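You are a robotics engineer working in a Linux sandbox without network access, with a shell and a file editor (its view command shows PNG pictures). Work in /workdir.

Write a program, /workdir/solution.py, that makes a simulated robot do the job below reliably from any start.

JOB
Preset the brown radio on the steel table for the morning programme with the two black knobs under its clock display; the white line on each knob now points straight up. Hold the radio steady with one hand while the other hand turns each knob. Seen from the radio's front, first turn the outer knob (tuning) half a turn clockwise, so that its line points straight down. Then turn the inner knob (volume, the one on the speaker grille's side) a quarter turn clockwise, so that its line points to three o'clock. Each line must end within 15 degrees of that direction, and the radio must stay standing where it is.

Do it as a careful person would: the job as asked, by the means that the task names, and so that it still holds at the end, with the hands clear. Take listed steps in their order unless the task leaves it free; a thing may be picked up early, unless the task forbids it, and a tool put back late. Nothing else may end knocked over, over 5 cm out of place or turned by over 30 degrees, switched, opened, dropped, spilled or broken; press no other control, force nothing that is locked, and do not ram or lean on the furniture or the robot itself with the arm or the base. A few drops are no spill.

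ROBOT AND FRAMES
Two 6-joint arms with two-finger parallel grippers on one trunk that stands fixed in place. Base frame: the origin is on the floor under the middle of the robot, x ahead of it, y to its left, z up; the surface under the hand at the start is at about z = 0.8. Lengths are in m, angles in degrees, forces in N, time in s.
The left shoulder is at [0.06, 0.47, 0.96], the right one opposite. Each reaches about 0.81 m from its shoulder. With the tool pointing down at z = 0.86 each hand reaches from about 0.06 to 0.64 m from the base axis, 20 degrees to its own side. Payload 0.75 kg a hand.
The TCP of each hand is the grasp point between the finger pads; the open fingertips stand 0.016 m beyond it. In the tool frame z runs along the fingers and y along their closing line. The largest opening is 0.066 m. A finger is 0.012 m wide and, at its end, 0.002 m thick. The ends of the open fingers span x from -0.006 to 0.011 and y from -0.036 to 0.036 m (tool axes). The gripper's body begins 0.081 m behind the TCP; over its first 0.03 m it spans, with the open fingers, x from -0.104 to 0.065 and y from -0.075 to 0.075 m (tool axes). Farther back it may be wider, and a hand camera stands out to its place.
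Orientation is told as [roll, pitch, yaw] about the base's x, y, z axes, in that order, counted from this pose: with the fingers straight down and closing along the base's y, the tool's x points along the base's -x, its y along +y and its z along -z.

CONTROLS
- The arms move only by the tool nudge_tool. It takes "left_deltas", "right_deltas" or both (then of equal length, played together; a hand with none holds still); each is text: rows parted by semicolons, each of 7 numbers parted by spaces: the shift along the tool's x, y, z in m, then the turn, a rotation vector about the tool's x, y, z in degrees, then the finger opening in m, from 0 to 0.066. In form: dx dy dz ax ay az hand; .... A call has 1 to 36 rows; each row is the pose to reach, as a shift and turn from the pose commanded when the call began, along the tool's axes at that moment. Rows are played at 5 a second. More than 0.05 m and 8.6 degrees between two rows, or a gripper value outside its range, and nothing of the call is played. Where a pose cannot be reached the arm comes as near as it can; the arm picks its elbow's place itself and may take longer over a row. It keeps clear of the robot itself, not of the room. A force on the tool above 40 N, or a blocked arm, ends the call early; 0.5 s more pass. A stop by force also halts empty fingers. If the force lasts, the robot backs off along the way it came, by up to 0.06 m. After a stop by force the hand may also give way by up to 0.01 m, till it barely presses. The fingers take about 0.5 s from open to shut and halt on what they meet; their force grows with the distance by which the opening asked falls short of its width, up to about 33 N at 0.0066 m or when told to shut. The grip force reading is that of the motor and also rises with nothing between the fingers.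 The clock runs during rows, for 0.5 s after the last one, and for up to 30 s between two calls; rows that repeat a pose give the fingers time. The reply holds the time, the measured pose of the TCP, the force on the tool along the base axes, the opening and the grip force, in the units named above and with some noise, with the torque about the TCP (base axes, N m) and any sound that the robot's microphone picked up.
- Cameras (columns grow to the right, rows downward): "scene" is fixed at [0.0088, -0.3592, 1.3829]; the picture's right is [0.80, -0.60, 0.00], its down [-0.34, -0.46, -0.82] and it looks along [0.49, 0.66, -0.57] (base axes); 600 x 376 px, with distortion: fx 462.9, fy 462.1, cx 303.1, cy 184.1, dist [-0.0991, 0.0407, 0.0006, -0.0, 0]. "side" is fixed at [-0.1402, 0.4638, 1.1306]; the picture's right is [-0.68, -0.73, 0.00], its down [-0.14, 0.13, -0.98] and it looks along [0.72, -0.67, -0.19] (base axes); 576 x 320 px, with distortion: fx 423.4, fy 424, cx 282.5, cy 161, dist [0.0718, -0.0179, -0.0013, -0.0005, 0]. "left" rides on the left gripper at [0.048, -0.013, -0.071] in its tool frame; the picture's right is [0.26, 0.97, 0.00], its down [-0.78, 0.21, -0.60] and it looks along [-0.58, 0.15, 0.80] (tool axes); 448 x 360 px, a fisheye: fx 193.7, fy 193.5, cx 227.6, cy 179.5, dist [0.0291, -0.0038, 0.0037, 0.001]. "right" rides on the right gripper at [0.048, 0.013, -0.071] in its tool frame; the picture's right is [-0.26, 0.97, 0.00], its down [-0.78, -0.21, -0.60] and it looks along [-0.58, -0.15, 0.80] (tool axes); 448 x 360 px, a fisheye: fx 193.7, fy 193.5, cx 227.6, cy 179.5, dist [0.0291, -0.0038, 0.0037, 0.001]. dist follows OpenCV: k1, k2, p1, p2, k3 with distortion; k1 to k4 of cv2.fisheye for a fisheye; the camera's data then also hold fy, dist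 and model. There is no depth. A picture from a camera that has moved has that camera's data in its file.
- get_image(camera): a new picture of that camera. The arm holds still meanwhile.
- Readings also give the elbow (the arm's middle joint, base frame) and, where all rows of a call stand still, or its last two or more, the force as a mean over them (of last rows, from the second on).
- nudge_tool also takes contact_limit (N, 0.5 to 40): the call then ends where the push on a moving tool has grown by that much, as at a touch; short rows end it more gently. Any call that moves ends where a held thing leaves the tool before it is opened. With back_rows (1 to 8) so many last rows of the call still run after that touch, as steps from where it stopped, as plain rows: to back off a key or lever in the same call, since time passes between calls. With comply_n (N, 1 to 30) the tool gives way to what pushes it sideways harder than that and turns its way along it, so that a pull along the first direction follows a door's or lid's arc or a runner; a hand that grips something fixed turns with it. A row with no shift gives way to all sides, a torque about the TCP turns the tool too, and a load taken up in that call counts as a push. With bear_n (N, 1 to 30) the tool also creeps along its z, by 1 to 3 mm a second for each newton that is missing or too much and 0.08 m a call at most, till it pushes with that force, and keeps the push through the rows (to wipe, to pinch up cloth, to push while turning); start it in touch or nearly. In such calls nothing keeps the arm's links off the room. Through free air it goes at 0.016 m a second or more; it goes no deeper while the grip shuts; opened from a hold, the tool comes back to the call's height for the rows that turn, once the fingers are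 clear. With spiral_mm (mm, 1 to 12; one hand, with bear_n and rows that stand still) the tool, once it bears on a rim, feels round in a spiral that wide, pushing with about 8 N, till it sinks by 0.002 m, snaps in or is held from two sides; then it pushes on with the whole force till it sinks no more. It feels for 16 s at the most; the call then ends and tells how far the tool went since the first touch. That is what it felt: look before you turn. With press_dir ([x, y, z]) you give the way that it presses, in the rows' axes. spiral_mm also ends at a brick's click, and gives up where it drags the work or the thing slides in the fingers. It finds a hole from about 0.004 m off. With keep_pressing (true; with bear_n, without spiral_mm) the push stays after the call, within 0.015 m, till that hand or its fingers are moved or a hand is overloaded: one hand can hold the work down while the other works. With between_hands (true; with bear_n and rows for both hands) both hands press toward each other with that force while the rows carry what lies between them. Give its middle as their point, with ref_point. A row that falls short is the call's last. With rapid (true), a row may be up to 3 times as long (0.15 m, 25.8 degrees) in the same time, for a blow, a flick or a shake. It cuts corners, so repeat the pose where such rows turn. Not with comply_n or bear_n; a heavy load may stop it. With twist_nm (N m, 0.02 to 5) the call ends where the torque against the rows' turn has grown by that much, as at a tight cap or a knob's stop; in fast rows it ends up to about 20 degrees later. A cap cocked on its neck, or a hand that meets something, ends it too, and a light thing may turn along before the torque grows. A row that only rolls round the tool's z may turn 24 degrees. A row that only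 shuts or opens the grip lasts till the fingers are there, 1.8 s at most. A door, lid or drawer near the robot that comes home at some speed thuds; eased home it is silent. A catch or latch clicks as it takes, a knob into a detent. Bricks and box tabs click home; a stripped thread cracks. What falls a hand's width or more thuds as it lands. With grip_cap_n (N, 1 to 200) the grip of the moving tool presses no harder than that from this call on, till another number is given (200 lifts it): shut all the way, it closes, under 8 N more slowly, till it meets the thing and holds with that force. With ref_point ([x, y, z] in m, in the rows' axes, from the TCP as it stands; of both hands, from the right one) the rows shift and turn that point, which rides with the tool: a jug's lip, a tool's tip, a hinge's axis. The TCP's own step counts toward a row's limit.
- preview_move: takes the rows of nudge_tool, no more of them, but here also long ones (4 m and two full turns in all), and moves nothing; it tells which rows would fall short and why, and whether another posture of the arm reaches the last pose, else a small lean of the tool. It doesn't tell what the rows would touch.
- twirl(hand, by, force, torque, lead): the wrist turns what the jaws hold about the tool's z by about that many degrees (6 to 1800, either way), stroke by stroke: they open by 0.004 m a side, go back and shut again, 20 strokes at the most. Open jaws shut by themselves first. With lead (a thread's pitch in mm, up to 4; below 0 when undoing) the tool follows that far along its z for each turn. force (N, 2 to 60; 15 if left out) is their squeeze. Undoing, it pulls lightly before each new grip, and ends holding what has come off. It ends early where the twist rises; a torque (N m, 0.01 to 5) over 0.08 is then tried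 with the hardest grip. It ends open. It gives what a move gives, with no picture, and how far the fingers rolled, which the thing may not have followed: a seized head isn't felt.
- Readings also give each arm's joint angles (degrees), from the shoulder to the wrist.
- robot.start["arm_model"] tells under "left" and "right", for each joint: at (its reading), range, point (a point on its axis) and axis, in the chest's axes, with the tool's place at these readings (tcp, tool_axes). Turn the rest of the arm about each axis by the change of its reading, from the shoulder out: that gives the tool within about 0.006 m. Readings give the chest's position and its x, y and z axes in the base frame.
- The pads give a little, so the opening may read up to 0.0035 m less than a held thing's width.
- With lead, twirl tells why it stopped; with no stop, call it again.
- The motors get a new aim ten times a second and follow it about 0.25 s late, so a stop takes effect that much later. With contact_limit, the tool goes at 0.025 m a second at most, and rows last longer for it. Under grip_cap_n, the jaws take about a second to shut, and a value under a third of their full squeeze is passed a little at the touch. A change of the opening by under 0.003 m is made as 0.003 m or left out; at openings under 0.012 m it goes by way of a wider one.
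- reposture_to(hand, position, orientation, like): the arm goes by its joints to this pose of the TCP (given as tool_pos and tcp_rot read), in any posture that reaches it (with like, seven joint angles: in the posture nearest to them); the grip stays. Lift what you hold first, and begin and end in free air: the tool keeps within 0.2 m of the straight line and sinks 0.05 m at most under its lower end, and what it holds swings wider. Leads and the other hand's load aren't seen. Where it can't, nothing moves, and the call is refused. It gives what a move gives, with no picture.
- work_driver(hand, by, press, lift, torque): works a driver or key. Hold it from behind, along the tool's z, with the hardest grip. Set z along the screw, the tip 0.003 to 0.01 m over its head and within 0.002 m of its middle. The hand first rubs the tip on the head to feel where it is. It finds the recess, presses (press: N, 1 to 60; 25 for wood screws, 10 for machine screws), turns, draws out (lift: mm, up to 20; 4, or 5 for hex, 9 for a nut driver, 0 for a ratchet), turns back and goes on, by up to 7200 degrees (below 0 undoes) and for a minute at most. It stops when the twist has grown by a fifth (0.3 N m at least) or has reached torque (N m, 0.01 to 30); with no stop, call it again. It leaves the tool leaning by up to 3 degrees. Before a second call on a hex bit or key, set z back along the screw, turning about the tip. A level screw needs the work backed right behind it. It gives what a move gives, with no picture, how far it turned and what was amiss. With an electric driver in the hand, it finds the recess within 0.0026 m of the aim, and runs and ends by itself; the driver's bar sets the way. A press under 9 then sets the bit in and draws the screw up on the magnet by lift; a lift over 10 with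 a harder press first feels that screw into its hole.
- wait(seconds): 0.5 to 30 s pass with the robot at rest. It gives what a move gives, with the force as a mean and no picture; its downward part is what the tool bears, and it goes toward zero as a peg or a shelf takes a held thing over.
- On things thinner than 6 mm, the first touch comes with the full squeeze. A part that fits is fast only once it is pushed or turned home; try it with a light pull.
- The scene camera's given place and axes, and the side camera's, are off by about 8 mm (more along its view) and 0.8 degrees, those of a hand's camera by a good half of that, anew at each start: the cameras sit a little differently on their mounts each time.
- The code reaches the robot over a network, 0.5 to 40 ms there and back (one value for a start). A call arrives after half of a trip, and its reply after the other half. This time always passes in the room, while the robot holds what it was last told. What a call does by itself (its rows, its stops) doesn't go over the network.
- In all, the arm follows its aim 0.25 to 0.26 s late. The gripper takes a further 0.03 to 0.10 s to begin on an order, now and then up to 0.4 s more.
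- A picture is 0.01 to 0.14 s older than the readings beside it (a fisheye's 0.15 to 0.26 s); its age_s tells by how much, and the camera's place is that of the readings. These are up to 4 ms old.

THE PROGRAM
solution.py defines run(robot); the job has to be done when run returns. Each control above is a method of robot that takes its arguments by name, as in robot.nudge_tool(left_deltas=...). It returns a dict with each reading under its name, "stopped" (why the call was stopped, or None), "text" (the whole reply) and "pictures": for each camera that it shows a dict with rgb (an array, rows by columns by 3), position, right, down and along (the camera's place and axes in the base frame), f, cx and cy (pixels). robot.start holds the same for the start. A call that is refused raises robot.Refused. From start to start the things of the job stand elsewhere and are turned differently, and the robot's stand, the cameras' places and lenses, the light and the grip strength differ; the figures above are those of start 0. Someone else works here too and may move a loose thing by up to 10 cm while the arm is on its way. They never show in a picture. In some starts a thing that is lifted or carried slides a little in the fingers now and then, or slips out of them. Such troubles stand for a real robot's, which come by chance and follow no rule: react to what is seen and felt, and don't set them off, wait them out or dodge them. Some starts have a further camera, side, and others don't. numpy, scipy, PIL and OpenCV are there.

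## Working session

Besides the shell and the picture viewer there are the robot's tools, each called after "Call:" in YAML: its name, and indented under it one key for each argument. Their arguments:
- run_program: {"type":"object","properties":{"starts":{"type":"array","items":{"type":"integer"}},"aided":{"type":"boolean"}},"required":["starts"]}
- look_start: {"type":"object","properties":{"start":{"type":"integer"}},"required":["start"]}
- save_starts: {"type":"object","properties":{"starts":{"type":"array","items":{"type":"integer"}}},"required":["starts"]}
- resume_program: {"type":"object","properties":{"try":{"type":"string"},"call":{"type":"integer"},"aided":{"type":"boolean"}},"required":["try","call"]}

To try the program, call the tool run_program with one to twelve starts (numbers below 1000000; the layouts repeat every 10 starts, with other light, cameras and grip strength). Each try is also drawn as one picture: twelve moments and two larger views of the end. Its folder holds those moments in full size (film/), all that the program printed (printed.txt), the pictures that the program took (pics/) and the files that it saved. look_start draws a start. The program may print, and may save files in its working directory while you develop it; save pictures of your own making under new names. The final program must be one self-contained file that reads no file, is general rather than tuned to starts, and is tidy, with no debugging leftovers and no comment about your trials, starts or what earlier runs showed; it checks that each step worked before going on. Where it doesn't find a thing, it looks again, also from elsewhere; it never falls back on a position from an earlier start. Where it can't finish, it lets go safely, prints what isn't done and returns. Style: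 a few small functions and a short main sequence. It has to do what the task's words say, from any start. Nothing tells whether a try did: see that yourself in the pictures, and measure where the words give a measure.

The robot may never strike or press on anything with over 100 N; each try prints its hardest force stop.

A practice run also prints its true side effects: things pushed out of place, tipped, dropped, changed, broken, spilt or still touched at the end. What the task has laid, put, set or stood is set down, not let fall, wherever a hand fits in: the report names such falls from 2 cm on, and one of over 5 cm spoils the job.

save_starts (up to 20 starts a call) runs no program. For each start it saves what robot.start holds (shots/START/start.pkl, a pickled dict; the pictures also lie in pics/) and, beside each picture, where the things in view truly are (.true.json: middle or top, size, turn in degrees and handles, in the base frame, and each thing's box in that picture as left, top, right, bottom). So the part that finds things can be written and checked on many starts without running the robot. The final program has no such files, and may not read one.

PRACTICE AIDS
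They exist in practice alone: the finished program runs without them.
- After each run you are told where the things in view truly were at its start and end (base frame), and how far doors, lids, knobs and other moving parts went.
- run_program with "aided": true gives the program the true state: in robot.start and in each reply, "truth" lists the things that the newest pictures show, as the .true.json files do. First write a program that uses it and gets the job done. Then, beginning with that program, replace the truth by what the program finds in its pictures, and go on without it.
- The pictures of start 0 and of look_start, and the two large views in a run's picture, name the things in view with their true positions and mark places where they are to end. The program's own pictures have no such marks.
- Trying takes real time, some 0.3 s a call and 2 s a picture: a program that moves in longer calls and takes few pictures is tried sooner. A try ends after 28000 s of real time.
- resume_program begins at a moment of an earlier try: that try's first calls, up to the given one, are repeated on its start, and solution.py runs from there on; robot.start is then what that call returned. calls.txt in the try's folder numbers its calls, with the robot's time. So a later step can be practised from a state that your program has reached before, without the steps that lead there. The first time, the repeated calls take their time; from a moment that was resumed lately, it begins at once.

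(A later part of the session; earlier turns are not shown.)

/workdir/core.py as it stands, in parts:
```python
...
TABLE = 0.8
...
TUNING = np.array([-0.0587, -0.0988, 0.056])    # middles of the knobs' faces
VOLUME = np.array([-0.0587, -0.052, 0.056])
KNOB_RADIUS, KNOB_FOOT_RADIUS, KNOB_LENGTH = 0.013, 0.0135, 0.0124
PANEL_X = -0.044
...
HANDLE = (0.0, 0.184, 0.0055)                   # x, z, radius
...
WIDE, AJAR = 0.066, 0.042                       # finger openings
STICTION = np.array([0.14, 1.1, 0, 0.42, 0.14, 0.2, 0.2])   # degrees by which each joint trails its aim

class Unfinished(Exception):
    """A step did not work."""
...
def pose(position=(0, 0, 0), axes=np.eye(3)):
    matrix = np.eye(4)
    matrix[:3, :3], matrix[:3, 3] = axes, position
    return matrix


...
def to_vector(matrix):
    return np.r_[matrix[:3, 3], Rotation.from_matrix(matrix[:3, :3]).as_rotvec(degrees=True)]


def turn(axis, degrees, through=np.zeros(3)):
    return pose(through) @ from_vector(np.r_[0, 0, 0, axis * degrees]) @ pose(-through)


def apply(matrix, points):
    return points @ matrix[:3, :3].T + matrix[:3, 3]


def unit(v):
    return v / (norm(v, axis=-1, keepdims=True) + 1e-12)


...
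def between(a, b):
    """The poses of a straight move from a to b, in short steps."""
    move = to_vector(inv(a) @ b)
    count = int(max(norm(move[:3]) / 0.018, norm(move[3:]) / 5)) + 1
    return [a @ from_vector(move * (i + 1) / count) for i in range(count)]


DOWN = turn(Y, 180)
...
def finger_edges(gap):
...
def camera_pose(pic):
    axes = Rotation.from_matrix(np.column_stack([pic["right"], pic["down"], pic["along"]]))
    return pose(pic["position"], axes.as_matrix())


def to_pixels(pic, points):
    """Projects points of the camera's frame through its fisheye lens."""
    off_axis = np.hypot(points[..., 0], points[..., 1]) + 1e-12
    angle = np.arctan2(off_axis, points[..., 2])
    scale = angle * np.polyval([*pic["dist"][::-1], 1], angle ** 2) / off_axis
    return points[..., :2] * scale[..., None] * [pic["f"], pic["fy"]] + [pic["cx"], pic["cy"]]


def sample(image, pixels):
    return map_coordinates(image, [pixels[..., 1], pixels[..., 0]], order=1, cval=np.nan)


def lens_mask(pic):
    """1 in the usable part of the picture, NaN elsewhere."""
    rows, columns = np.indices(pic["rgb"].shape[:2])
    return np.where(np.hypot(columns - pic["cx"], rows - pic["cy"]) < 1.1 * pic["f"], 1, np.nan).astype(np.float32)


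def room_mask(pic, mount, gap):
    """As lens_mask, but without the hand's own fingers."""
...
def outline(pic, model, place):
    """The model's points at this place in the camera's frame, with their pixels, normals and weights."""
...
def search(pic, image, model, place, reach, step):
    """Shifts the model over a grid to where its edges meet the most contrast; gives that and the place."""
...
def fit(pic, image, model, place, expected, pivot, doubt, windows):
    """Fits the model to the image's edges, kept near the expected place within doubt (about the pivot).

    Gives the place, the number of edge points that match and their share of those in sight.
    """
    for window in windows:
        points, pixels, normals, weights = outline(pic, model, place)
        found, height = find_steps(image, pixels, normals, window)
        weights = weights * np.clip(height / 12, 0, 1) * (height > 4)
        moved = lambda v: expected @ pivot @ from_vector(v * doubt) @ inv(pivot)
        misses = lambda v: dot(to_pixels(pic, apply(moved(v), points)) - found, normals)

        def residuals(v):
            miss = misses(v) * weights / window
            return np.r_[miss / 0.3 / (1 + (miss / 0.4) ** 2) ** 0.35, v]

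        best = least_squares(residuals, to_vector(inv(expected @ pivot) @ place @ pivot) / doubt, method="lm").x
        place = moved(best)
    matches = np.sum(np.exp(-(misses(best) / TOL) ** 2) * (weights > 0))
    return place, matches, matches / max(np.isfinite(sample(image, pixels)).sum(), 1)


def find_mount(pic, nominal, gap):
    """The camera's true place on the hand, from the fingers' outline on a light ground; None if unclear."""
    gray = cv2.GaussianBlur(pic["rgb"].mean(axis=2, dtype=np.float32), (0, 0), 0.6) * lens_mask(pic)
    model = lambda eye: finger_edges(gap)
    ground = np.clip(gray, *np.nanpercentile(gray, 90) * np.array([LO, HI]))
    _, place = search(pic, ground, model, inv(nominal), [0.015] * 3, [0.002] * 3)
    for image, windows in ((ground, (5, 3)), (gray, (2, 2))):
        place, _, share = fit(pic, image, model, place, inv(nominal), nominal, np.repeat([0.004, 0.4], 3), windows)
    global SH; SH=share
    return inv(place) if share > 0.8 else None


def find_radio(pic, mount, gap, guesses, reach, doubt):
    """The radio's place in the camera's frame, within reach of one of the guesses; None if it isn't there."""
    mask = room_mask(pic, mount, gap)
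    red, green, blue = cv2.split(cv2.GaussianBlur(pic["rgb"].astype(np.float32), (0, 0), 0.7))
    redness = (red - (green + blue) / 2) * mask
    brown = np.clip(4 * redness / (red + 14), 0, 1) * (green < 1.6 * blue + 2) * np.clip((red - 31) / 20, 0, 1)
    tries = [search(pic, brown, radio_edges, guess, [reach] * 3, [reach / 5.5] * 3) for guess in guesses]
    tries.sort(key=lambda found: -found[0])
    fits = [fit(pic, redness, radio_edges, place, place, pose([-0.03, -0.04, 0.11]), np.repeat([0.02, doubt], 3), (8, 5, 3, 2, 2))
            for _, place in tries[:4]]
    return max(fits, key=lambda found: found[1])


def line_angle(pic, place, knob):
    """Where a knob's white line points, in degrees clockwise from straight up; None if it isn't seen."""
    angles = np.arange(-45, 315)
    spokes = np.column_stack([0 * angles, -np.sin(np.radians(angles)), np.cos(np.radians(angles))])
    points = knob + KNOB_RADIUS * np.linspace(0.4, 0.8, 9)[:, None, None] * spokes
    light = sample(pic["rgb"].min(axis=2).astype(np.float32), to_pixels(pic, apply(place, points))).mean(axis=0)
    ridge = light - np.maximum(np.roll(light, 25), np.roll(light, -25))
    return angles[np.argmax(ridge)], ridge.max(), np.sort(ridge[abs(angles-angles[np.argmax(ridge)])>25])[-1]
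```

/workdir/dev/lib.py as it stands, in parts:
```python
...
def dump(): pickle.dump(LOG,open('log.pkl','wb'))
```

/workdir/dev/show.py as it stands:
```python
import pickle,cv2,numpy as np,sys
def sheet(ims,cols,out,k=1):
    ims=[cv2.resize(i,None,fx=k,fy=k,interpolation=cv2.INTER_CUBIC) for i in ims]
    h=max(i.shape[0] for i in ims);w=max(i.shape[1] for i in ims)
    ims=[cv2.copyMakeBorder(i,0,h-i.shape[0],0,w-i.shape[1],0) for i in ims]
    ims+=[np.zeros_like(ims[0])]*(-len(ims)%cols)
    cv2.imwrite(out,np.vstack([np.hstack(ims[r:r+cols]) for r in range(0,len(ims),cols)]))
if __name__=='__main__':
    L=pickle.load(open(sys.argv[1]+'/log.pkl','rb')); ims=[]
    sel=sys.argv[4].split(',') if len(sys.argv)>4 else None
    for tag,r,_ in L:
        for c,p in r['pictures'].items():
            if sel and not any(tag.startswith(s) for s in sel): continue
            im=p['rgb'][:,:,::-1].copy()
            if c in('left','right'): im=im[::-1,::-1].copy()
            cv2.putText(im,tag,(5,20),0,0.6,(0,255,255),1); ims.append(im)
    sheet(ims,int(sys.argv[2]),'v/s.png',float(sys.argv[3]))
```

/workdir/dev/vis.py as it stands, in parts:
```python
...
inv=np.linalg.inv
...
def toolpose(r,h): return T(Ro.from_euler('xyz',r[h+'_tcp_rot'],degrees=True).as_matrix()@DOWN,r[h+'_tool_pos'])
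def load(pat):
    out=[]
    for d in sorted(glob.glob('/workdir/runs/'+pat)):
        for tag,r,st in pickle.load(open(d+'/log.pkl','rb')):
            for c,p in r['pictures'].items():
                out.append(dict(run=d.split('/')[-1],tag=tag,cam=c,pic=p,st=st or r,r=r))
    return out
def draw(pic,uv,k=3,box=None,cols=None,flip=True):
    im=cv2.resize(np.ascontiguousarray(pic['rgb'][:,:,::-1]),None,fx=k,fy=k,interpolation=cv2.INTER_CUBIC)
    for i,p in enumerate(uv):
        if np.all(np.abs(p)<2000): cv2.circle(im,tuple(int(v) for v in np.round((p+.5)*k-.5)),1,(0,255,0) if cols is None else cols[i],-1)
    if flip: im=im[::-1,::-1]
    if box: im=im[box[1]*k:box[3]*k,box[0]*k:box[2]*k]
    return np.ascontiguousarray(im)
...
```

```bash
cd /workdir; python3 - <<'E'
s=open('core.py').read()
s=s.replace("(misses(best) / TOL)","(misses(best) / 0.6)")
a=s.index("def find_mount"); b=s.index("def find_radio")
s=s[:a]+'''def find_mount(pic, nominal, gap):
    """The camera's true place on the hand, from the fingers' outline on a lighter ground."""
    gray = cv2.GaussianBlur(pic["rgb"].mean(axis=2, dtype=np.float32), (0, 0), 0.6) * lens_mask(pic)
    model, fits = (lambda eye: finger_edges(gap)), []
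    for levels in ([0.3, 0.6], [0.6, 1.0], [0.8, 1.1]):
        ground = np.clip(gray, *np.multiply(levels, np.nanpercentile(gray, 90)))
        _, place = search(pic, ground, model, inv(nominal), [0.015] * 3, [0.002] * 3)
        for image, windows in ((ground, (5, 3)), (gray, (2, 2))):
            place, _, share = fit(pic, image, model, place, inv(nominal), nominal, np.repeat([0.004, 0.4], 3), windows)
        fits.append((share, inv(place)))
    return max(fits, key=lambda found: found[0])[1]


'''+s[b:]
open('core.py','w').write(s)
E
cat > dev/t2.py <<'E'
import sys,time,itertools; sys.path.insert(0,'dev'); sys.path.insert(0,'.')
import vis,pickle,numpy as np,core as C
from numpy.linalg import inv
from core import *
np.set_printoptions(precision=1,suppress=True,linewidth=200)
MT=pickle.load(open('dev/mounts.pkl','rb')); ims=[]
def rt(d):
    r=[t for t in d['r']['truth'] if t['name']=='kitchen radio'][0]
    return pose(r['centre'][:2]+[.8])@turn(Z,r['yaw']+90)
def ov(pic,M,mount,gap):
    _,uv,n,w=outline(pic,radio_edges,M); ok=np.isfinite(sample(room_mask(pic,mount,gap),uv))
    return vis.draw(pic,uv[ok],2,(0,40,448,360))
if __name__=='__main__':
  est={}
  for d in vis.load('003*'):
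    h=d['cam']
    if h not in('left','right') or d['tag'].startswith(('sky','start')): continue
    mount=MT[d['run'],h]; cam=vis.toolpose(d['st'],h)@mount; gap=d['st'][h+'_finger_gap']; t=time.time()
    if d['tag']=='far':
        G=[pose([x,y,TABLE])@turn(Z,a) for x in (.41,.5,.59,.68) for y in np.arange(-.15,.3,.09) for a in(-12,0,12)]; reach=.05; doubt=6
    elif h=='left' and (d['run'],h) not in est: G=[est[d['run'],'right']]; reach=.035; doubt=4
    else: G=[est[d['run'],h]]; reach=.012; doubt=1
    M,n,sh=find_radio(d['pic'],mount,gap,[inv(cam)@g for g in G],reach,doubt); E=cam@M
    v=to_vector(inv(rt(d)@pose(TUNING if h=='right' else .184*Z))@E@pose(TUNING if h=='right' else .184*Z)); est[d['run'],h]=E
    print(d['run'][-2:],d['tag'].ljust(6),'%3d %.2f'%(n,sh),v[:3]*1e3,v[3:],'%.1fs'%(time.time()-t),*[('%d %d %d |'%line_angle(d['pic'],M,k)) for k in (TUNING,VOLUME) if h=='right'])
    if d['tag'] in('far','h0.09'): ims.append(ov(d['pic'],M,mount,gap))
  vis.sheet(ims,4,'v/a.png',0.55)
E
python3 dev/t2.py
```

```text
20 far    187 0.71 [11.3 -0.8 10.9] [-0.  -2.8 -0.9] 4.2s -1 91 2 | -4 97 1 |
20 mid    154 0.66 [ 8.4 -0.  10.4] [ 0.1 -2.8 -0.3] 0.1s 7 81 2 | 2 104 2 |
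20 near   137 0.66 [6.9 2.6 7.6] [-0.1 -2.9  0.5] 0.1s 6 109 3 | -1 134 2 |
20 t0      61 0.52 [6.4 3.7 7. ] [-0.3 -2.8  0.5] 0.1s 1 69 2 | -21 1 1 |
20 t25     73 0.54 [6.3 6.1 6.8] [ 0.1 -2.5  0.9] 0.1s 1 110 2 | -9 119 3 |
20 v25     91 0.60 [6.2 4.7 6.3] [-0.  -2.8  0.7] 0.1s 8 4 3 | 0 119 3 |
20 v0      77 0.55 [5.8 2.6 7.2] [-0.3 -2.9  0.2] 0.1s 113 3 2 | 3 51 1 |
20 h0.09   62 0.78 [1.1 2.  0.1] [ 0.  -5.7 -1.6] 0.1s
20 h0.04   49 0.78 [-4.3 10.1  6.1] [ 0.8 -4.  -1.2] 0.1s
21 far    194 0.72 [ -3.7  -4.9 -14.1] [ 1.6  1.3 -1.4] 3.9s 6 56 1 | 2 52 1 |
21 mid    168 0.68 [ -2.   -5.5 -12.8] [ 2.   1.4 -1.3] 0.1s 11 67 2 | 3 82 3 |
21 near   154 0.67 [ 1.  -9.  -9.2] [ 2.   1.6 -1.8] 0.1s 8 91 2 | -1 93 2 |
21 t0      84 0.58 [ 2.1 -8.1 -5.7] [ 2.3  1.6 -1.8] 0.1s 2 43 2 | 107 3 2 |
21 t25    104 0.60 [ 2.9 -9.4 -5.3] [ 2.   1.8 -1.9] 0.1s 4 105 4 | -7 113 1 |
21 v25    123 0.68 [ 0.8 -8.5 -7.7] [ 2.   2.3 -1.9] 0.1s 23 2 1 | 2 105 4 |
21 v0     108 0.57 [ 0.3 -6.7 -8.1] [ 2.2  1.9 -1.6] 0.1s 13 87 2 | 3 70 1 |
21 h0.09   43 0.78 [-4.  29.4  5.7] [ 0.2 -0.7 -0.1] 0.1s
21 h0.04   48 0.73 [-2.4 18.   1.4] [ 1.  -1.4  0.4] 0.1s
22 far    173 0.66 [-13.1   6.4 -18.5] [ 1.   2.  -0.3] 3.7s 9 40 1 | 4 46 1 |
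22 mid    175 0.71 [ -8.7   4.1 -12.2] [1.6 2.  0.2] 0.1s 11 72 1 | 4 79 2 |
22 near   147 0.65 [-6.1  0.  -9.4] [1.5 2.3 0.2] 0.1s 9 94 1 | -1 106 2 |
22 t0      75 0.55 [-6.5 -0.6 -5.7] [ 1.6  2.3 -0.1] 0.1s 5 73 1 | 199 1 1 |
22 t25     93 0.59 [-7.1 -3.2 -5.8] [ 1.   2.6 -0.4] 0.1s 3 102 1 | -8 130 2 |
22 v25     64 0.33 [-4.4 -7.  -6.5] [0.6 1.8 1.1] 0.1s 28 3 1 | -40 24 17 |
22 v0      88 0.47 [-6.5 -0.1 -6.4] [1.4 2.2 0.1] 0.1s 212 3 1 | -10 4 2 |
22 h0.09   35 0.63 [-11.1  37.1  20.7] [-3.1 -0.  -1.5] 0.1s
22 h0.04   19 0.30 [-19.4  25.5  10.9] [-3.1 -0.  -1.6] 0.1s
24 far    198 0.73 [-9.3 27.9 11.9] [ 2.  -1.5  1.3] 4.1s -1 57 1 | -7 48 0 |
24 mid    192 0.77 [-1.5 18.3  9.6] [ 2.1 -2.9  2. ] 0.1s 10 74 1 | 2 90 1 |
24 near   103 0.62 [-8.4 17.   7.3] [ 1.8 -2.1  2.7] 0.1s 4 93 0 | -2 100 1 |
24 t0      63 0.54 [-8.2 16.8  6. ] [ 1.6 -2.   2.9] 0.1s 1 86 3 | -10 93 1 |
24 t25     88 0.60 [-13.2  17.1   3.8] [ 1.2 -1.   4. ] 0.1s 4 40 1 | -10 132 1 |
24 v25     89 0.61 [-10.   17.5   4.2] [ 1.4 -1.6  3.6] 0.1s 5 8 2 | -1 27 1 |
24 v0      78 0.56 [-5.5 15.1  7.1] [ 1.5 -2.7  2.5] 0.1s -13 3 1 | 0 46 1 |
24 h0.09   54 0.68 [-3.2 27.5  3.1] [-1.4 -1.8  1.4] 0.1s
24 h0.04   48 0.75 [-3.5 12.4  9. ] [-1.8 -0.1  1.4] 0.1s
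27 far    213 0.79 [-3.   6.  -3.3] [ 1.   0.  -0.6] 4.1s 2 80 1 | -1 79 0 |
27 mid    201 0.82 [ 1.2  5.5 -2.8] [ 1.4 -0.4  0.3] 0.2s 10 114 0 | 3 125 1 |
27 near   157 0.73 [-0.5  2.9 -2.5] [ 1.1 -0.3  0.2] 0.2s 6 129 2 | 0 138 0 |
27 t0      89 0.61 [-0.8  2.5 -1.4] [ 1.  -0.4 -0.1] 0.2s 4 64 0 | -10 60 1 |
27 t25    112 0.64 [-1.8  2.6 -0.9] [1.1 0.1 0.5] 0.1s 2 110 1 | -8 136 1 |
27 v25    128 0.69 [-1.6  2.4 -2.7] [1.  0.2 0.3] 0.1s 79 1 1 | 1 119 0 |
27 v0     111 0.63 [-0.9  3.  -1.8] [ 1.1 -0.3 -0. ] 0.1s 276 5 2 | 3 69 1 |
27 h0.09   62 0.78 [-2.1  3.5 -5.2] [ 1.6 -3.2 -2.1] 0.1s
27 h0.04   49 0.75 [-3.1 14.3  1.9] [ 1.7 -1.8 -1.9] 0.1s
29 far    206 0.77 [ 3.7 -2.2  0.3] [-2.7 -1.3  0.2] 3.6s 1 72 0 | -4 63 1 |
29 mid    179 0.74 [ 5.6 -0.8  4.8] [-2.5 -1.1  0.7] 0.1s 10 88 1 | 3 89 0 |
29 near   157 0.70 [4.3 1.3 3. ] [-2.8 -1.2  0.9] 0.1s 6 100 0 | -1 109 0 |
29 t0      78 0.58 [2.9 1.3 0.9] [-2.9 -1.3  0.8] 0.1s 2 107 0 | 279 2 1 |
29 t25     99 0.60 [3.8 1.7 1.5] [-2.7 -1.7  1.1] 0.1s 1 127 1 | -9 128 0 |
29 v25    115 0.65 [4.5 1.3 2.7] [-2.7 -1.7  0.9] 0.1s 60 1 1 | 0 132 1 |
29 v0      88 0.55 [ 3.5 -0.3  1.8] [-3.  -1.   0.9] 0.1s 252 3 1 | 2 86 0 |
29 h0.09   61 0.76 [ 0.8 12.6  2.8] [-1.9 -4.9 -0.8] 0.1s
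29 h0.04   38 0.44 [-2.7 12.4  5.5] [-0.4 -4.1 -0.2] 0.1s
```

View /workdir/v/a.png

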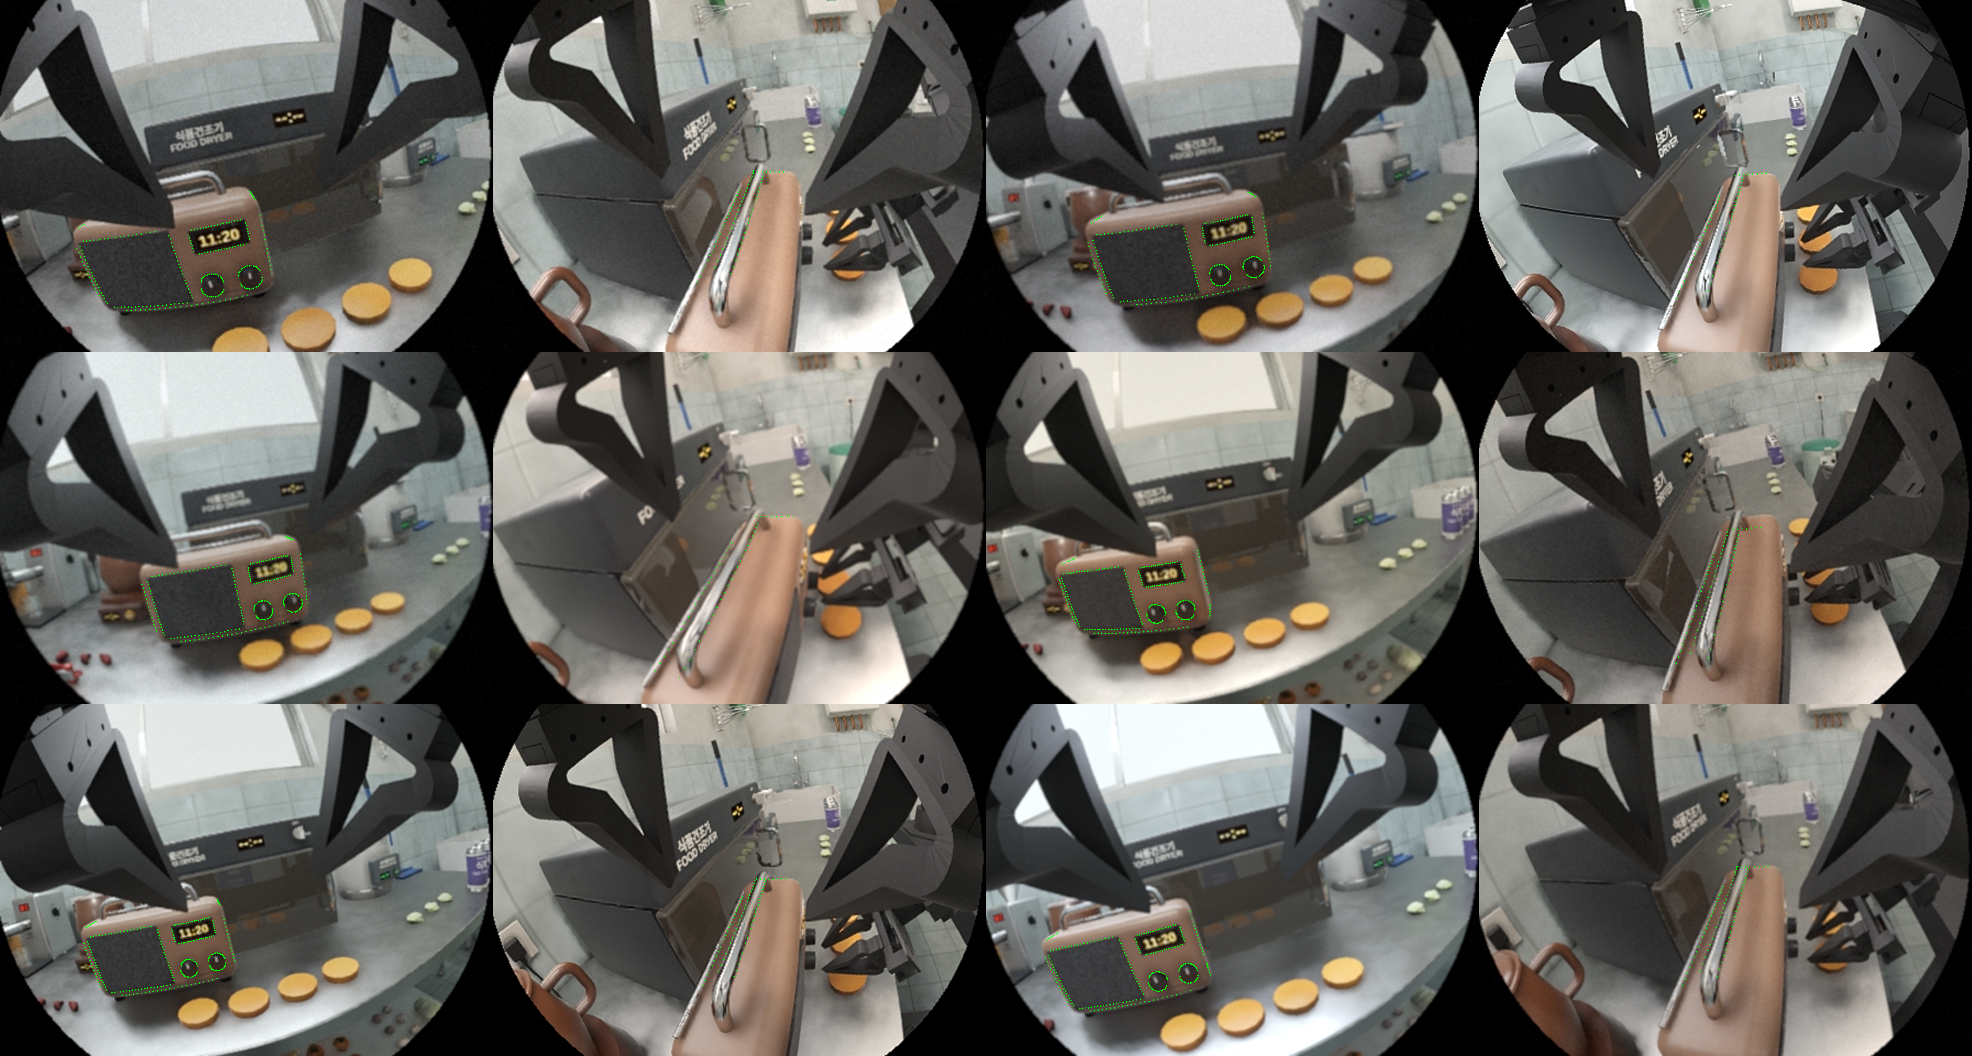

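```bash
cd /workdir; cat > dev/t3.py <<'E'
import sys; sys.path.insert(0,'dev'); sys.path.insert(0,'.')
from t2 import *
est={}; O=[]
for d in vis.load('003*'):
    h=d['cam']
    if h!='right' or d['tag'].startswith(('sky','start')): continue
    mount=MT[d['run'],h]; cam=vis.toolpose(d['st'],h)@mount; gap=d['st'][h+'_finger_gap']
    G,reach,doubt=([rt(d)],.04,6) if d['tag']=='far' else ([est[d['run'],h]],.012,1)
    M,n,sh=find_radio(d['pic'],mount,gap,[inv(cam)@g for g in G],reach,doubt); est[d['run'],h]=cam@M
    if d['run'][-2:]=='22' and d['tag'][0]=='v': continue
    for k in (TUNING,VOLUME):
        a,s,_=line_angle(d['pic'],M,k)
        if s>60: O.append((d['pic'],M,k))
for dx in (0,-.0005,-.001,-.0015,-.002,-.0025,-.003):
    A=np.array([line_angle(p,M,k+dx*X)[:2] for p,M,k in O]); t=np.array([k is TUNING for _,_,k in O])
    print(dx,'tun %.1f±%.1f vol %.1f±%.1f  strength %.0f'%(A[t,0].mean(),A[t,0].std(),A[~t,0].mean(),A[~t,0].std(),A[:,1].mean()))
E
python3 dev/t3.py
```

```text
0 tun 5.2±3.9 vol -2.0±4.6  strength 99
-0.0005 tun 4.4±3.2 vol -1.6±4.1  strength 99
-0.001 tun 3.8±2.7 vol -1.2±3.1  strength 100
-0.0015 tun 3.0±2.1 vol -1.0±2.4  strength 100
-0.002 tun 2.3±1.7 vol -0.6±1.6  strength 101
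-0.0025 tun 1.6±1.2 vol -0.4±1.2  strength 101
-0.003 tun 0.8±0.9 vol 0.2±1.2  strength 101
```

```bash
cd /workdir; sed -i 's/^for dx in .*/for dx in (-.003,-.0035,-.004,-.0045,-.005):/' dev/t3.py; cat >> dev/t3.py <<'E'
ims=[]
for p,M,k in O[::4][:12]:
    c=to_pixels(p,apply(M,k)); sp=np.array([turn(X,a)[:3,2] for a in range(0,360,15)])
    im=cv2.resize(cv2.getRectSubPix(np.ascontiguousarray(p['rgb'][:,:,::-1]),(70,70),tuple(map(float,c))),None,fx=6,fy=6,interpolation=cv2.INTER_CUBIC)
    im=np.uint8(255*(im/255)**.55)
    for P,col in((k+KNOB_RADIUS*sp,(0,255,0)),(k+KNOB_LENGTH*X+KNOB_FOOT_RADIUS*sp,(255,0,0)),(k-.003*X+KNOB_RADIUS*np.outer([0,.4,.8,1],Z),(0,0,255))):
        for u in (to_pixels(p,apply(M,P))-c+35)*6-.5: cv2.circle(im,tuple(int(round(v)) for v in u),2,col,-1)
    ims.append(im[::-1,::-1].copy())
vis.sheet(ims,4,'v/a.png',1)
E
python3 dev/t3.py; python3 - <<'E'
import json,glob
print(json.load(open(sorted(glob.glob('/workdir/shots/0/pics/*right*.true.json'))[0])))
E
```

```text
-0.003 tun 0.8±0.9 vol 0.2±1.2  strength 101
-0.0035 tun 0.0±1.1 vol 0.3±1.6  strength 100
-0.004 tun -0.7±1.6 vol 0.6±2.2  strength 100
-0.0045 tun -1.4±2.2 vol 1.0±2.9  strength 99
-0.005 tun -2.2±2.6 vol 1.1±3.6  strength 98
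{'time_s': 0.0, 'things': [{'name': 'kitchen radio', 'centre': [0.455, 0.066, 0.896], 'size': [0.26, 0.086, 0.192], 'yaw': -92.0, 'tilt': 0, 'foot_top_z': [0.8, 0.992], 'handles': [[0.455, 0.066, 0.984]], 'box': [274, 110, 454, 266]}, {'name': 'kitchen radio tuning knob', 'centre': [0.401, -0.031, 0.856], 'handles': [[0.399, -0.031, 0.856]], 'moves': 'turns', 'axis': [1.0, -0.03, 0.0], 'pivot': [0.409, -0.032, 0.856], 'now': 0.0, 'shut_open': [0.0, 270.0]}, {'name': 'kitchen radio volume knob', 'centre': [0.402, 0.015, 0.856], 'handles': [[0.4, 0.015, 0.856]], 'moves': 'turns', 'axis': [1.0, -0.03, 0.0], 'pivot': [0.41, 0.015, 0.856], 'now': 0.0, 'shut_open': [0.0, 270.0], 'box': [325, 133, 346, 147]}, {'name': 'fresh persimmon slice', 'centre': [0.335, -0.15, 0.806], 'size': [0.06, 0.06, 0.013], 'yaw': 90.0, 'tilt': 0, 'foot_top_z': [0.8, 0.813], 'box': [176, 88, 222, 133]}, {'name': 'fresh persimmon slice', 'centre': [0.335, -0.075, 0.806], 'size': [0.06, 0.06, 0.013], 'yaw': 90.0, 'tilt': 0, 'foot_top_z': [0.8, 0.813], 'box': [231, 73, 279, 119]}, {'name': 'fresh persimmon slice', 'centre': [0.335, -0.225, 0.806], 'size': [0.06, 0.06, 0.013], 'yaw': 90.0, 'tilt': 0, 'foot_top_z': [0.8, 0.813], 'box': [128, 103, 172, 148]}, {'name': 'dehydrator door', 'centre': [0.524, -0.132, 0.9], 'handles': [[0.485, -0.31, 0.9]], 'moves': 'turns', 'axis': [0.0, 0.0, -1.0], 'pivot': [0.515, 0.08, 0.804], 'now': 0.0, 'shut_open': [0.0, 100.0], 'box': [138, 192, 400, 321]}, {'name': 'fresh persimmon slice', 'centre': [0.335, 0.0, 0.806], 'size': [0.06, 0.06, 0.013], 'yaw': 90.0, 'tilt': 0, 'foot_top_z': [0.8, 0.813], 'box': [283, 62, 331, 111]}, {'name': 'dehydrator dial', 'centre': [0.505, -0.27, 1.038], 'handles': [[0.499, -0.27, 1.038]], 'moves': 'turns', 'axis': [1.0, 0.0, 0.0], 'pivot':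 [0.515, -0.27, 1.038], 'now': -0.0, 'shut_open': [0.0, 100.0], 'box': [128, 332, 158, 359]}, {'name': 'dried jujube', 'centre': [0.375, 0.25, 0.809], 'size': [0.032, 0.019, 0.019], 'yaw': -140.0, 'tilt': 0, 'foot_top_z': [0.8, 0.819], 'box': [415, 90, 430, 110]}, {'name': 'dried jujube', 'centre': [0.379, 0.297, 0.808], 'size': [0.032, 0.019, 0.018], 'yaw': -155.0, 'tilt': 34, 'foot_top_z': [0.791, 0.825], 'box': [427, 90, 441, 111]}, {'name': 'dried jujube', 'centre': [0.375, 0.35, 0.809], 'size': [0.032, 0.019, 0.019], 'yaw': -180.0, 'tilt': 0, 'foot_top_z': [0.8, 0.819], 'box': [441, 89, 449, 106]}, {'name': 'tea brewer start key', 'centre': [0.525, 0.252, 0.827], 'handles': [[0.522, 0.252, 0.827]], 'moves': 'slides', 'axis': [1.0, 0.0, 0.0], 'now': -0.0, 'shut_open': [0.0, 0.003]}, {'name': 'kitchen tongs', 'centre': [0.3, 0.415, 0.815], 'size': [0.269, 0.045, 0.03], 'yaw': 94.0, 'tilt': 0, 'foot_top_z': [0.8, 0.83], 'handles': [[0.317, 0.384, 0.815]], 'box': [427, 61, 444, 83]}, {'name': 'brewing jug lid', 'centre': [0.645, 0.28, 1.005], 'size': [0.14, 0.14, 0.044], 'yaw': 90.0, 'tilt': 0, 'foot_top_z': [0.983, 1.027], 'handles': [[0.645, 0.28, 1.02]]}, {'name': 'earthen brewing jug', 'centre': [0.645, 0.256, 0.924], 'size': [0.213, 0.156, 0.125], 'yaw': -90.0, 'tilt': 0, 'foot_top_z': [0.862, 0.987]}]}
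```

View /workdir/v/a.png

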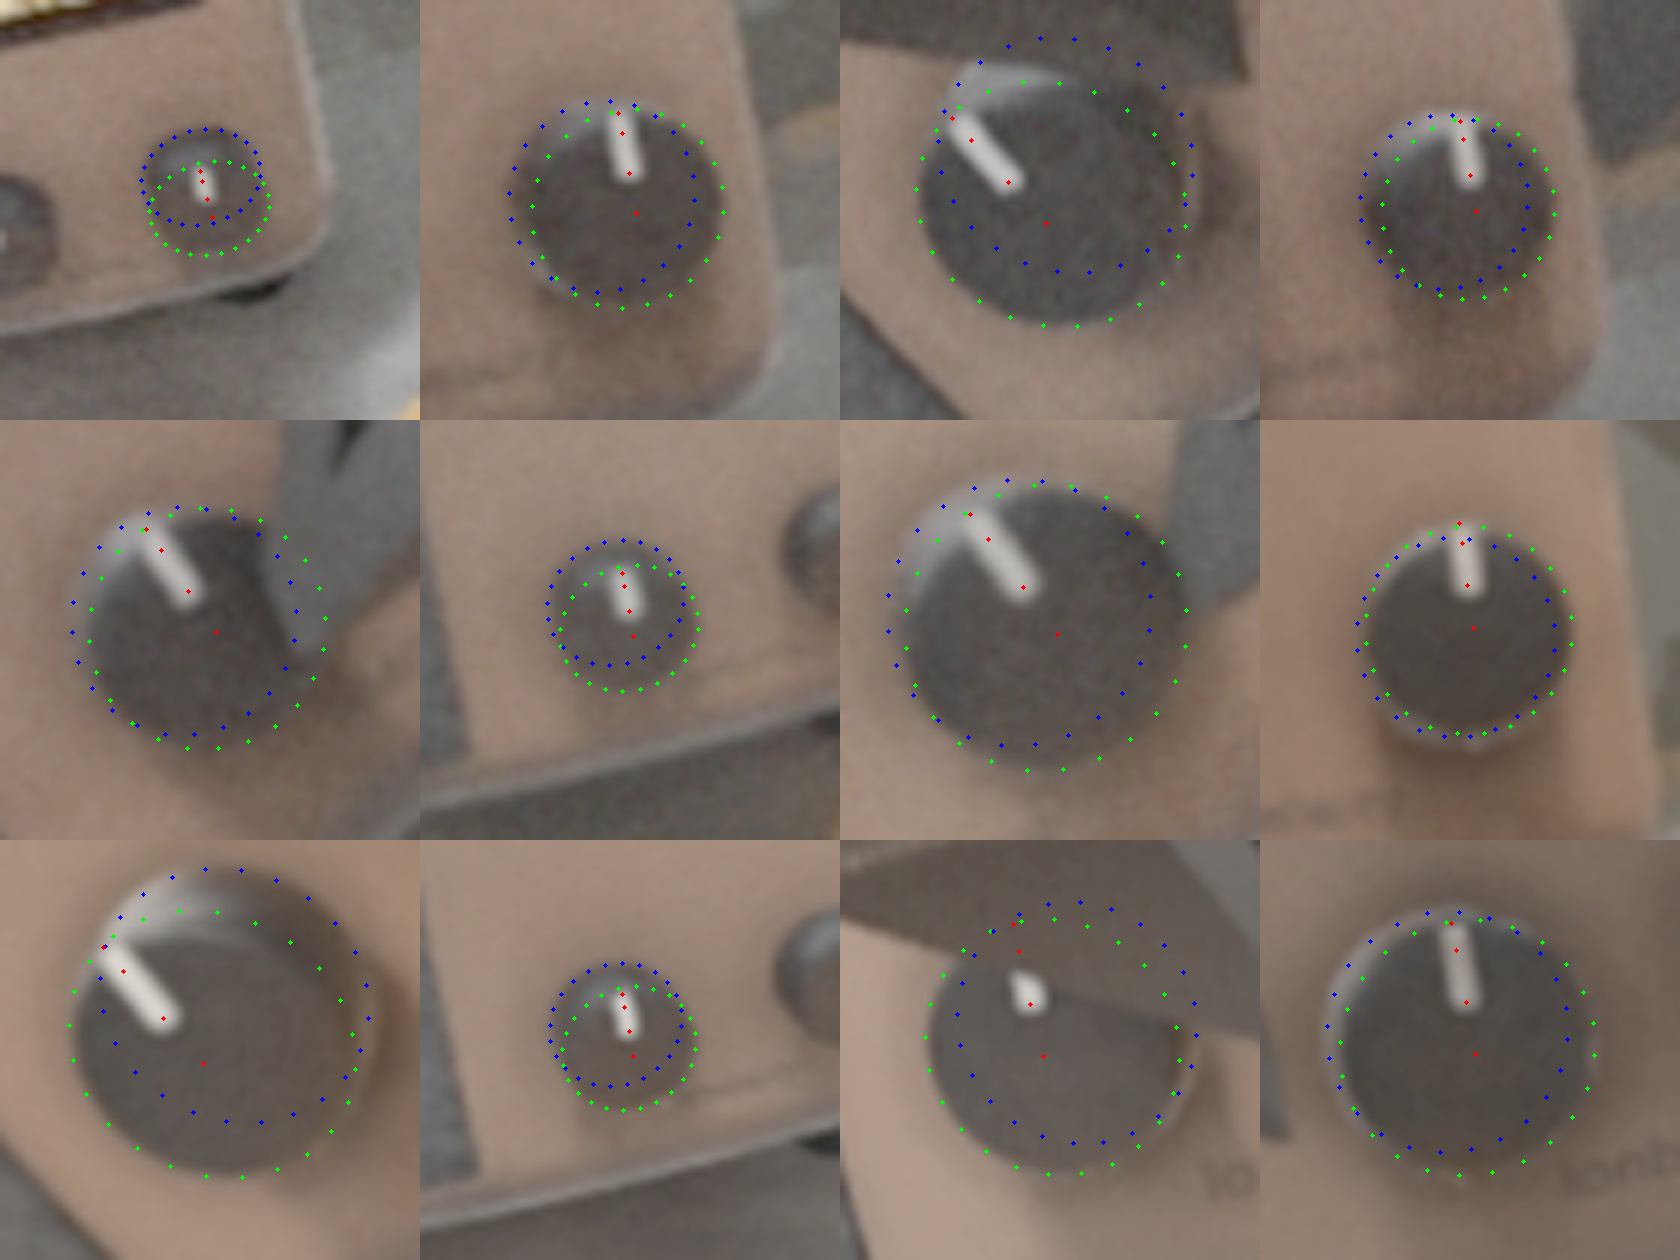

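```bash
cd /workdir; python3 - <<'E'
s=open('core.py').read()
s=s[:s.index("def find_radio")]+'''def find_radio(pic, mount, gap, guesses, reach, doubt):
    """The radio's place in the camera's frame, within reach of one of the guesses; None if it isn't there."""
    red, green, blue = cv2.split(cv2.GaussianBlur(pic["rgb"].astype(np.float32), (0, 0), 0.7))
    redness = (red - (green + blue) / 2) * room_mask(pic, mount, gap)
    brown = np.clip(4 * redness / (red + 14), 0, 1) * (green < 1.6 * blue + 2) * np.clip((red - 31) / 20, 0, 1)
    tries = [(*search(pic, brown, radio_edges, guess, [reach] * 3, [reach / 5.5] * 3), guess) for guess in guesses]
    tries.sort(key=lambda found: -found[0])
    pivot, doubts = pose([-0.03, -0.04, 0.11]), np.repeat([reach / 3, doubt], 3)
    fits = [fit(pic, redness, radio_edges, place, guess, pivot, doubts, (8, 5, 3, 2, 2)) for _, place, guess in tries[:4]]
    place, matches, share = max(fits, key=lambda found: found[1])
    note('fit', place, matches, share)
    return place if matches > 25 and share > 0.35 else None


def line_angle(pic, place, knob):
    """Where a knob's white line points, in degrees clockwise from straight up; None if it isn't seen."""
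    angles = np.arange(-45, 315)
    spokes = np.column_stack([0 * angles, -np.sin(np.radians(angles)), np.cos(np.radians(angles))])
    points = knob - KNOB_CAP * X + KNOB_RADIUS * np.linspace(0.4, 0.8, 9)[:, None, None] * spokes
    light = sample(pic["rgb"].min(axis=2).astype(np.float32), to_pixels(pic, apply(place, points))).mean(axis=0)
    ridge = np.nan_to_num(light - np.maximum(np.roll(light, 25), np.roll(light, -25)))
    crest = np.maximum(ridge - ridge.max() / 2, 0)
    return np.average(angles, weights=crest) if ridge.max() > 20 and np.ptp(angles[crest > 0]) < 45 else None


# ---------------------------------------------------------------- arms

class Arm:
    """One arm: its readings, its moves and what its camera has seen of the radio."""

    def __init__(self, robot, name):
        self.robot, self.name = robot, name
        self.model = robot.start["arm_model"][name]
        self.chest = pose(robot.start["chest position"], np.transpose(robot.start["chest axes"]))
        self.joints = self.reading(robot.start, "joint angles")
        self.read(robot.start)
        self.opening, self.slack = WIDE, np.zeros(7)
        self.pic = robot.start["pictures"][name]
        self.mount = self.nominal_mount = inv(self.tool) @ camera_pose(self.pic)
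        self.radio = self.radio_in_view = None

    def reading(self, reply, key):
        return np.array(reply[f"{self.name}_{key}"])

    def read(self, reply):
        axes = Rotation.from_euler("xyz", self.reading(reply, "tcp_rot"), degrees=True).as_matrix()
        self.tool = pose(self.reading(reply, "tool_pos"), axes) @ DOWN
        self.joints = self.solve(self.tool, self.reading(reply, "joint angles"))
        self.gap = float(self.reading(reply, "finger_gap"))

    def forward(self, joints):
        """The tool's pose at these joint angles, and how it moves for a degree of each joint."""
        link, axes, points = self.chest, [], []
        for angle, at, axis, point in zip(joints, *(np.array(self.model[key]) for key in ("at", "axis", "point"))):
            axes.append(link[:3, :3] @ axis)
            points.append(apply(link, point))
            link = link @ turn(unit(axis), angle - at, point)
        tool = link @ pose(self.model["tcp"], Rotation.from_matrix(np.transpose(self.model["tool_axes"])).as_matrix())
        return tool, np.vstack([np.radians(np.cross(axes, tool[:3, 3] - points).T), np.transpose(axes)])

    def solve(self, goal, joints):
        """The joint angles, near those given, that put the tool at the goal; NaN if there are none."""
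        for _ in range(30):
            tool, jacobian = self.forward(joints)
            miss = np.r_[goal[:3, 3] - tool[:3, 3], to_vector(goal @ inv(tool))[3:]]
            if norm(miss[:3]) < 1e-5 and norm(miss[3:]) < 1e-3:
                return joints
            step = np.linalg.pinv(jacobian) @ miss
            joints = joints + step / max(1, abs(step).max() / 15)
        return np.full(7, np.nan)

    def reaches(self, goal):
        """Whether the goal can be reached in the present posture, with room to spare in every joint."""
        joints = self.solve(goal, self.joints)
        low, high = np.transpose(self.model["range"])
        return bool(np.all((joints >= low + JOINT_MARGIN) & (joints <= high - JOINT_MARGIN)))

    def follow(self, path, **options):
        """Moves the tool through the poses, aiming each joint ahead by as much as its friction holds it back."""
        origin, joints, slack, rows = self.forward(self.joints + self.slack)[0], self.joints, self.slack, []
        for goal in path:
            before, joints = joints, self.solve(goal, joints)
            if np.isnan(joints).any():
                raise Unfinished(f"the {self.name} arm cannot reach far enough")
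            slack = np.clip(slack + 12 * (joints - before), -STICTION, STICTION)
            row = to_vector(inv(origin) @ self.forward(joints + slack)[0])
            rows.append(" ".join(f"{value:.5f}" for value in (*row, self.opening)))
        reply = self.robot.nudge_tool(**{f"{self.name}_deltas": ";".join(rows + rows[-1:])}, **options)
        self.read(reply)
        note('move', self.name, path[-1], self.tool, joints, slack, self.joints)
        self.slack = np.clip(joints + slack - self.joints, -STICTION, STICTION)
        if reply["stopped"]:
            self.slack = np.zeros(7)
            raise Unfinished(f"the {self.name} arm was stopped: {reply['stopped']}")

    def move(self, *goals):
        """Moves in straight lines through the goals."""
        path = [step for a, b in zip((self.tool, *goals), goals) for step in between(a, b)]
        for first in range(0, len(path), 35):
            self.follow(path[first:first + 35])

    def set_fingers(self, opening, **options):
        self.opening = opening
        self.follow([self.tool] * 3, **options)

    def take_picture(self):
        self.pic = self.robot.get_image(camera=self.name)["pictures"][self.name]

    def look(self, guesses, reach, doubt):
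        """Looks for the radio near the guesses and notes its pose; tells whether it was found."""
        self.take_picture()
        camera = camera_pose(self.pic) @ inv(self.nominal_mount) @ self.mount
        self.radio_in_view = find_radio(self.pic, self.mount, self.gap, [inv(camera) @ g for g in guesses], reach, doubt)
        note('look', self.name, self.pic, self.mount, self.gap, camera, guesses[0], reach, doubt, self.radio_in_view, self.tool)
        if self.radio_in_view is not None:
            self.radio = camera @ self.radio_in_view
        return self.radio_in_view is not None

    def track(self):
        """Renews the radio's pose from close by."""
        if not (self.look([self.radio], 0.008, 0.7) or self.look([self.radio], 0.025, 2)):
            raise Unfinished(f"the {self.name} camera lost the radio")

    def home_in(self, spot, tolerance):
        """Brings the tool to a pose in the radio's frame, looking and correcting till it is there."""
        for _ in range(6):
            self.move(self.radio @ spot)
            self.track()
            if norm((self.radio @ spot - self.tool)[:3, 3]) < tolerance:
                return
        raise Unfinished(f"the {self.name} hand did not get to its place")


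# ---------------------------------------------------------------- the job

FACING = turn(Y, -53) @ DOWN    # fingers slanting down and forward, the camera looking level
HANDLE_GRIP = pose([0, 0.04, HANDLE[1]]) @ turn(Y, -25) @ turn(X, -25) @ turn(Z, -90) @ DOWN @ pose(-0.004 * Z)


def knob_grip(knob, roll, back=0.0):
    """The tool's pose with the fingertips on a knob's flanks, rolled about its axis and drawn back along it."""
    return pose(knob + (0.0042 - back) * X) @ turn(X, roll) @ FACING @ pose([-0.0015, 0, -0.0115])


def calibrate(arm, side):
    """Finds the camera's place on the hand from views on different grounds, till two of them agree."""
    mounts = [find_mount(arm.pic, arm.nominal_mount, arm.gap)]
    for pitch in (-85, -20, -65, 0):
        arm.move(pose([0.30, 0.19 * side, 1.12]) @ turn(Z, -20 * side) @ turn(Y, pitch) @ DOWN)
        arm.take_picture()
        arm.mount = find_mount(arm.pic, arm.nominal_mount, arm.gap)
        note('mount', arm.name, arm.pic, arm.mount, mounts[0])
        if any(norm((arm.mount - other)[:3, 3]) < 0.0015 for other in mounts):
            return
        mounts.append(arm.mount)
    raise Unfinished(f"the {arm.name} camera does not see its fingers clearly")


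def survey(arm):
    """Finds the radio anywhere on the table, from one viewpoint after another."""
    guesses = [pose([x, y, TABLE]) @ turn(Z, yaw)
               for x in np.arange(0.41, 0.7, 0.09) for y in np.arange(-0.15, 0.3, 0.09) for yaw in (-14, 0, 14)]
    for place in ([0.26, -0.03, 1.0], [0.24, 0.05, 1.04], [0.24, -0.12, 1.04]):
        arm.move(pose(place) @ FACING)
        if arm.look(guesses, 0.05, 6):
            return
    raise Unfinished("the radio was not found")


def hold_radio(arm, guess):
    """Takes hold of the radio's handle."""
    arm.move(guess @ pose([-0.12, 0.0, 0.09]) @ HANDLE_GRIP)
    if not arm.look([guess], 0.05, 4):
        raise Unfinished("the left camera does not see the radio")
    arm.home_in(pose([-0.08, 0, 0.06]) @ HANDLE_GRIP, 0.01)
    arm.opening = AJAR
    for back, tolerance in ((0.07, 0.006), (0.03, 0.003), (0, 0.0015)):
        arm.home_in(HANDLE_GRIP @ pose(-back * Z), tolerance)
    arm.set_fingers(0)
    arm.look([arm.radio], 0.008, 0.7)
    if not 0.006 < arm.gap < 0.016:
        raise Unfinished("the handle is not between the fingers")


def roll_range(arm, knob):
    """The least and the greatest roll about a knob's axis that the arm can take."""
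    rolls = [roll for roll in range(-35, 36, 5) if arm.reaches(arm.radio @ knob_grip(knob, roll))]
    if len(rolls) < 3:
        raise Unfinished("a knob is out of reach")
    return rolls[0], rolls[-1]


def stroke(arm, knob, first, last):
    """Grips a knob at the first roll, turns it to the last one, lets go and draws back."""
    arm.home_in(knob_grip(knob, last, CLEAR), 0.005)
    knob_at_last = apply(arm.radio, knob)
    arm.home_in(knob_grip(knob, first, CLEAR), 0.003)
    drift = knob_at_last - apply(arm.radio, knob)
    arm.home_in(knob_grip(knob, first), 0.0015)
    arm.set_fingers(0, grip_cap_n=20)
    note('closed', arm.gap, drift)
    if not 0.02 < arm.gap < 0.03:
        raise Unfinished("the knob is not between the fingers")
    shares = np.linspace(0, 1, int(abs(last - first) / 3.5) + 2)[1:]
    axis, middle = arm.radio[:3, 0], apply(arm.radio, knob)
    arm.follow([pose(drift * share) @ turn(axis, (last - first) * share, middle) @ arm.tool for share in shares])
    arm.set_fingers(AJAR)
    arm.home_in(knob_grip(knob, last, CLEAR), 0.005)


def read_knob(arm, knob):
    for _ in range(3):
        angle = line_angle(arm.pic, arm.radio_in_view, knob)
        note('angle', angle)
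        if angle is not None:
            return angle
        arm.track()
    raise Unfinished("a knob's line cannot be seen")


def turn_knob(arm, knob, target):
    """Turns a knob, stroke by stroke, till its line is seen to point the right way."""
    low, high = roll_range(arm, knob)
    note('range', low, high)
    arm.home_in(knob_grip(knob, np.clip(0, low, high), 0.04), 0.006)
    for _ in range(16):
        rest = target - read_knob(arm, knob)
        if abs(rest) < 4:
            return
        step = rest / np.ceil(abs(rest) / (high - low))
        middle = np.clip(0, low + abs(step) / 2, high - abs(step) / 2)
        stroke(arm, knob, middle - step / 2, middle + step / 2)
    raise Unfinished("a knob does not follow the fingers")


def run(robot):
    left, right = Arm(robot, "left"), Arm(robot, "right")
    calibrate(left, 1)
    calibrate(right, -1)
    survey(right)
    hold_radio(left, right.radio)
    right.home_in(pose(0.04 * Z) @ knob_grip(TUNING, 0, 0.09), 0.02)
    right.opening = AJAR
    turn_knob(right, TUNING, 180)
    turn_knob(right, VOLUME, 90)
    right.home_in(pose(0.02 * Z) @ knob_grip((TUNING + VOLUME) / 2, 0, 0.07), 0.02)
    print(read_knob(right, TUNING), read_knob(right, VOLUME))
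    left.set_fingers(AJAR)
    left.move(left.tool @ pose(-0.1 * Z))
'''
s=s.replace("KNOB_RADIUS, KNOB_FOOT_RADIUS, KNOB_LENGTH = 0.013, 0.0135, 0.0124","KNOB_RADIUS, KNOB_FOOT_RADIUS, KNOB_LENGTH, KNOB_CAP = 0.013, 0.0135, 0.0124, 0.003")
s=s.replace("STICTION =","CLEAR = 0.022                                   # drawn back so far, the fingertips pass a knob's face\nJOINT_MARGIN = np.array([6, 6, 0, 20, 6, 6, 7])\nSTICTION =")
open('core.py','w').write(s)
E
cat > dev/wrap.py <<'E'


# ---- development wrapper
import pickle, traceback
NOTES = []
def note(*a):
    NOTES.append(a)
class Spy:
    def __init__(s, robot): s.robot, s.start, s.Refused = robot, robot.start, robot.Refused
    def __getattr__(s, name):
        def call(**kw):
            r = getattr(s.robot, name)(**kw)
            NOTES.append(('call', name, kw, {k: v for k, v in r.items() if k != 'pictures'}))
            return r
        return call
_run = run
def run(robot):
    try: _run(Spy(robot))
    except Exception: print(traceback.format_exc()[-700:])
    pickle.dump((robot.start, NOTES), open('log.pkl', 'wb'))
E
cat core.py dev/wrap.py > solution.py; python3 -c "
import pickle,numpy as np,solution as S,time
class R: start=pickle.load(open('shots/0/start.pkl','rb'))
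a=S.Arm(R,'right'); print(a.joints,a.mount)
a.radio=S.pose([.455,.066,.8]); t=time.time(); print(S.roll_range(a,S.TUNING),S.roll_range(a,S.VOLUME),time.time()-t)
a.joints=np.array([79.6,26.7,0,93.5,-60.3,64.7,109.9])
for c in ([.455,.066,.8],[.569,.085,.8],[.494,.13,.8],[.53,-.023,.8],[.6,.18,.8]):
  a.radio=S.pose(c)
  try: print(c,S.roll_range(a,S.TUNING),S.roll_range(a,S.VOLUME))
  except Exception as e: print(c,e)
"
```

```text
[ 5.20342351e+01  1.75962081e+01 -2.11245311e-16  7.98853840e+01
 -3.65244297e-02  8.31200602e+01  5.19158343e+01] [[-2.57191108e-01 -7.75259297e-01 -5.76910527e-01  4.79418818e-02]
 [ 9.66360347e-01 -2.06728215e-01 -1.53006945e-01  1.25756258e-02]
 [-6.43626965e-04 -5.96855483e-01  8.02348502e-01 -6.96623256e-02]
 [ 0.00000000e+00  0.00000000e+00  0.00000000e+00  1.00000000e+00]]Traceback (most recent call last):
  File "<string>", line 5, in <module>
    a.radio=S.pose([.455,.066,.8]); t=time.time(); print(S.roll_range(a,S.TUNING),S.roll_range(a,S.VOLUME),time.time()-t)
                                                         ~~~~~~~~~~~~^^^^^^^^^^^^
  File "/workdir/solution.py", line 455, in roll_range
    raise Unfinished("a knob is out of reach")
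solution.Unfinished: a knob is out of reach
```

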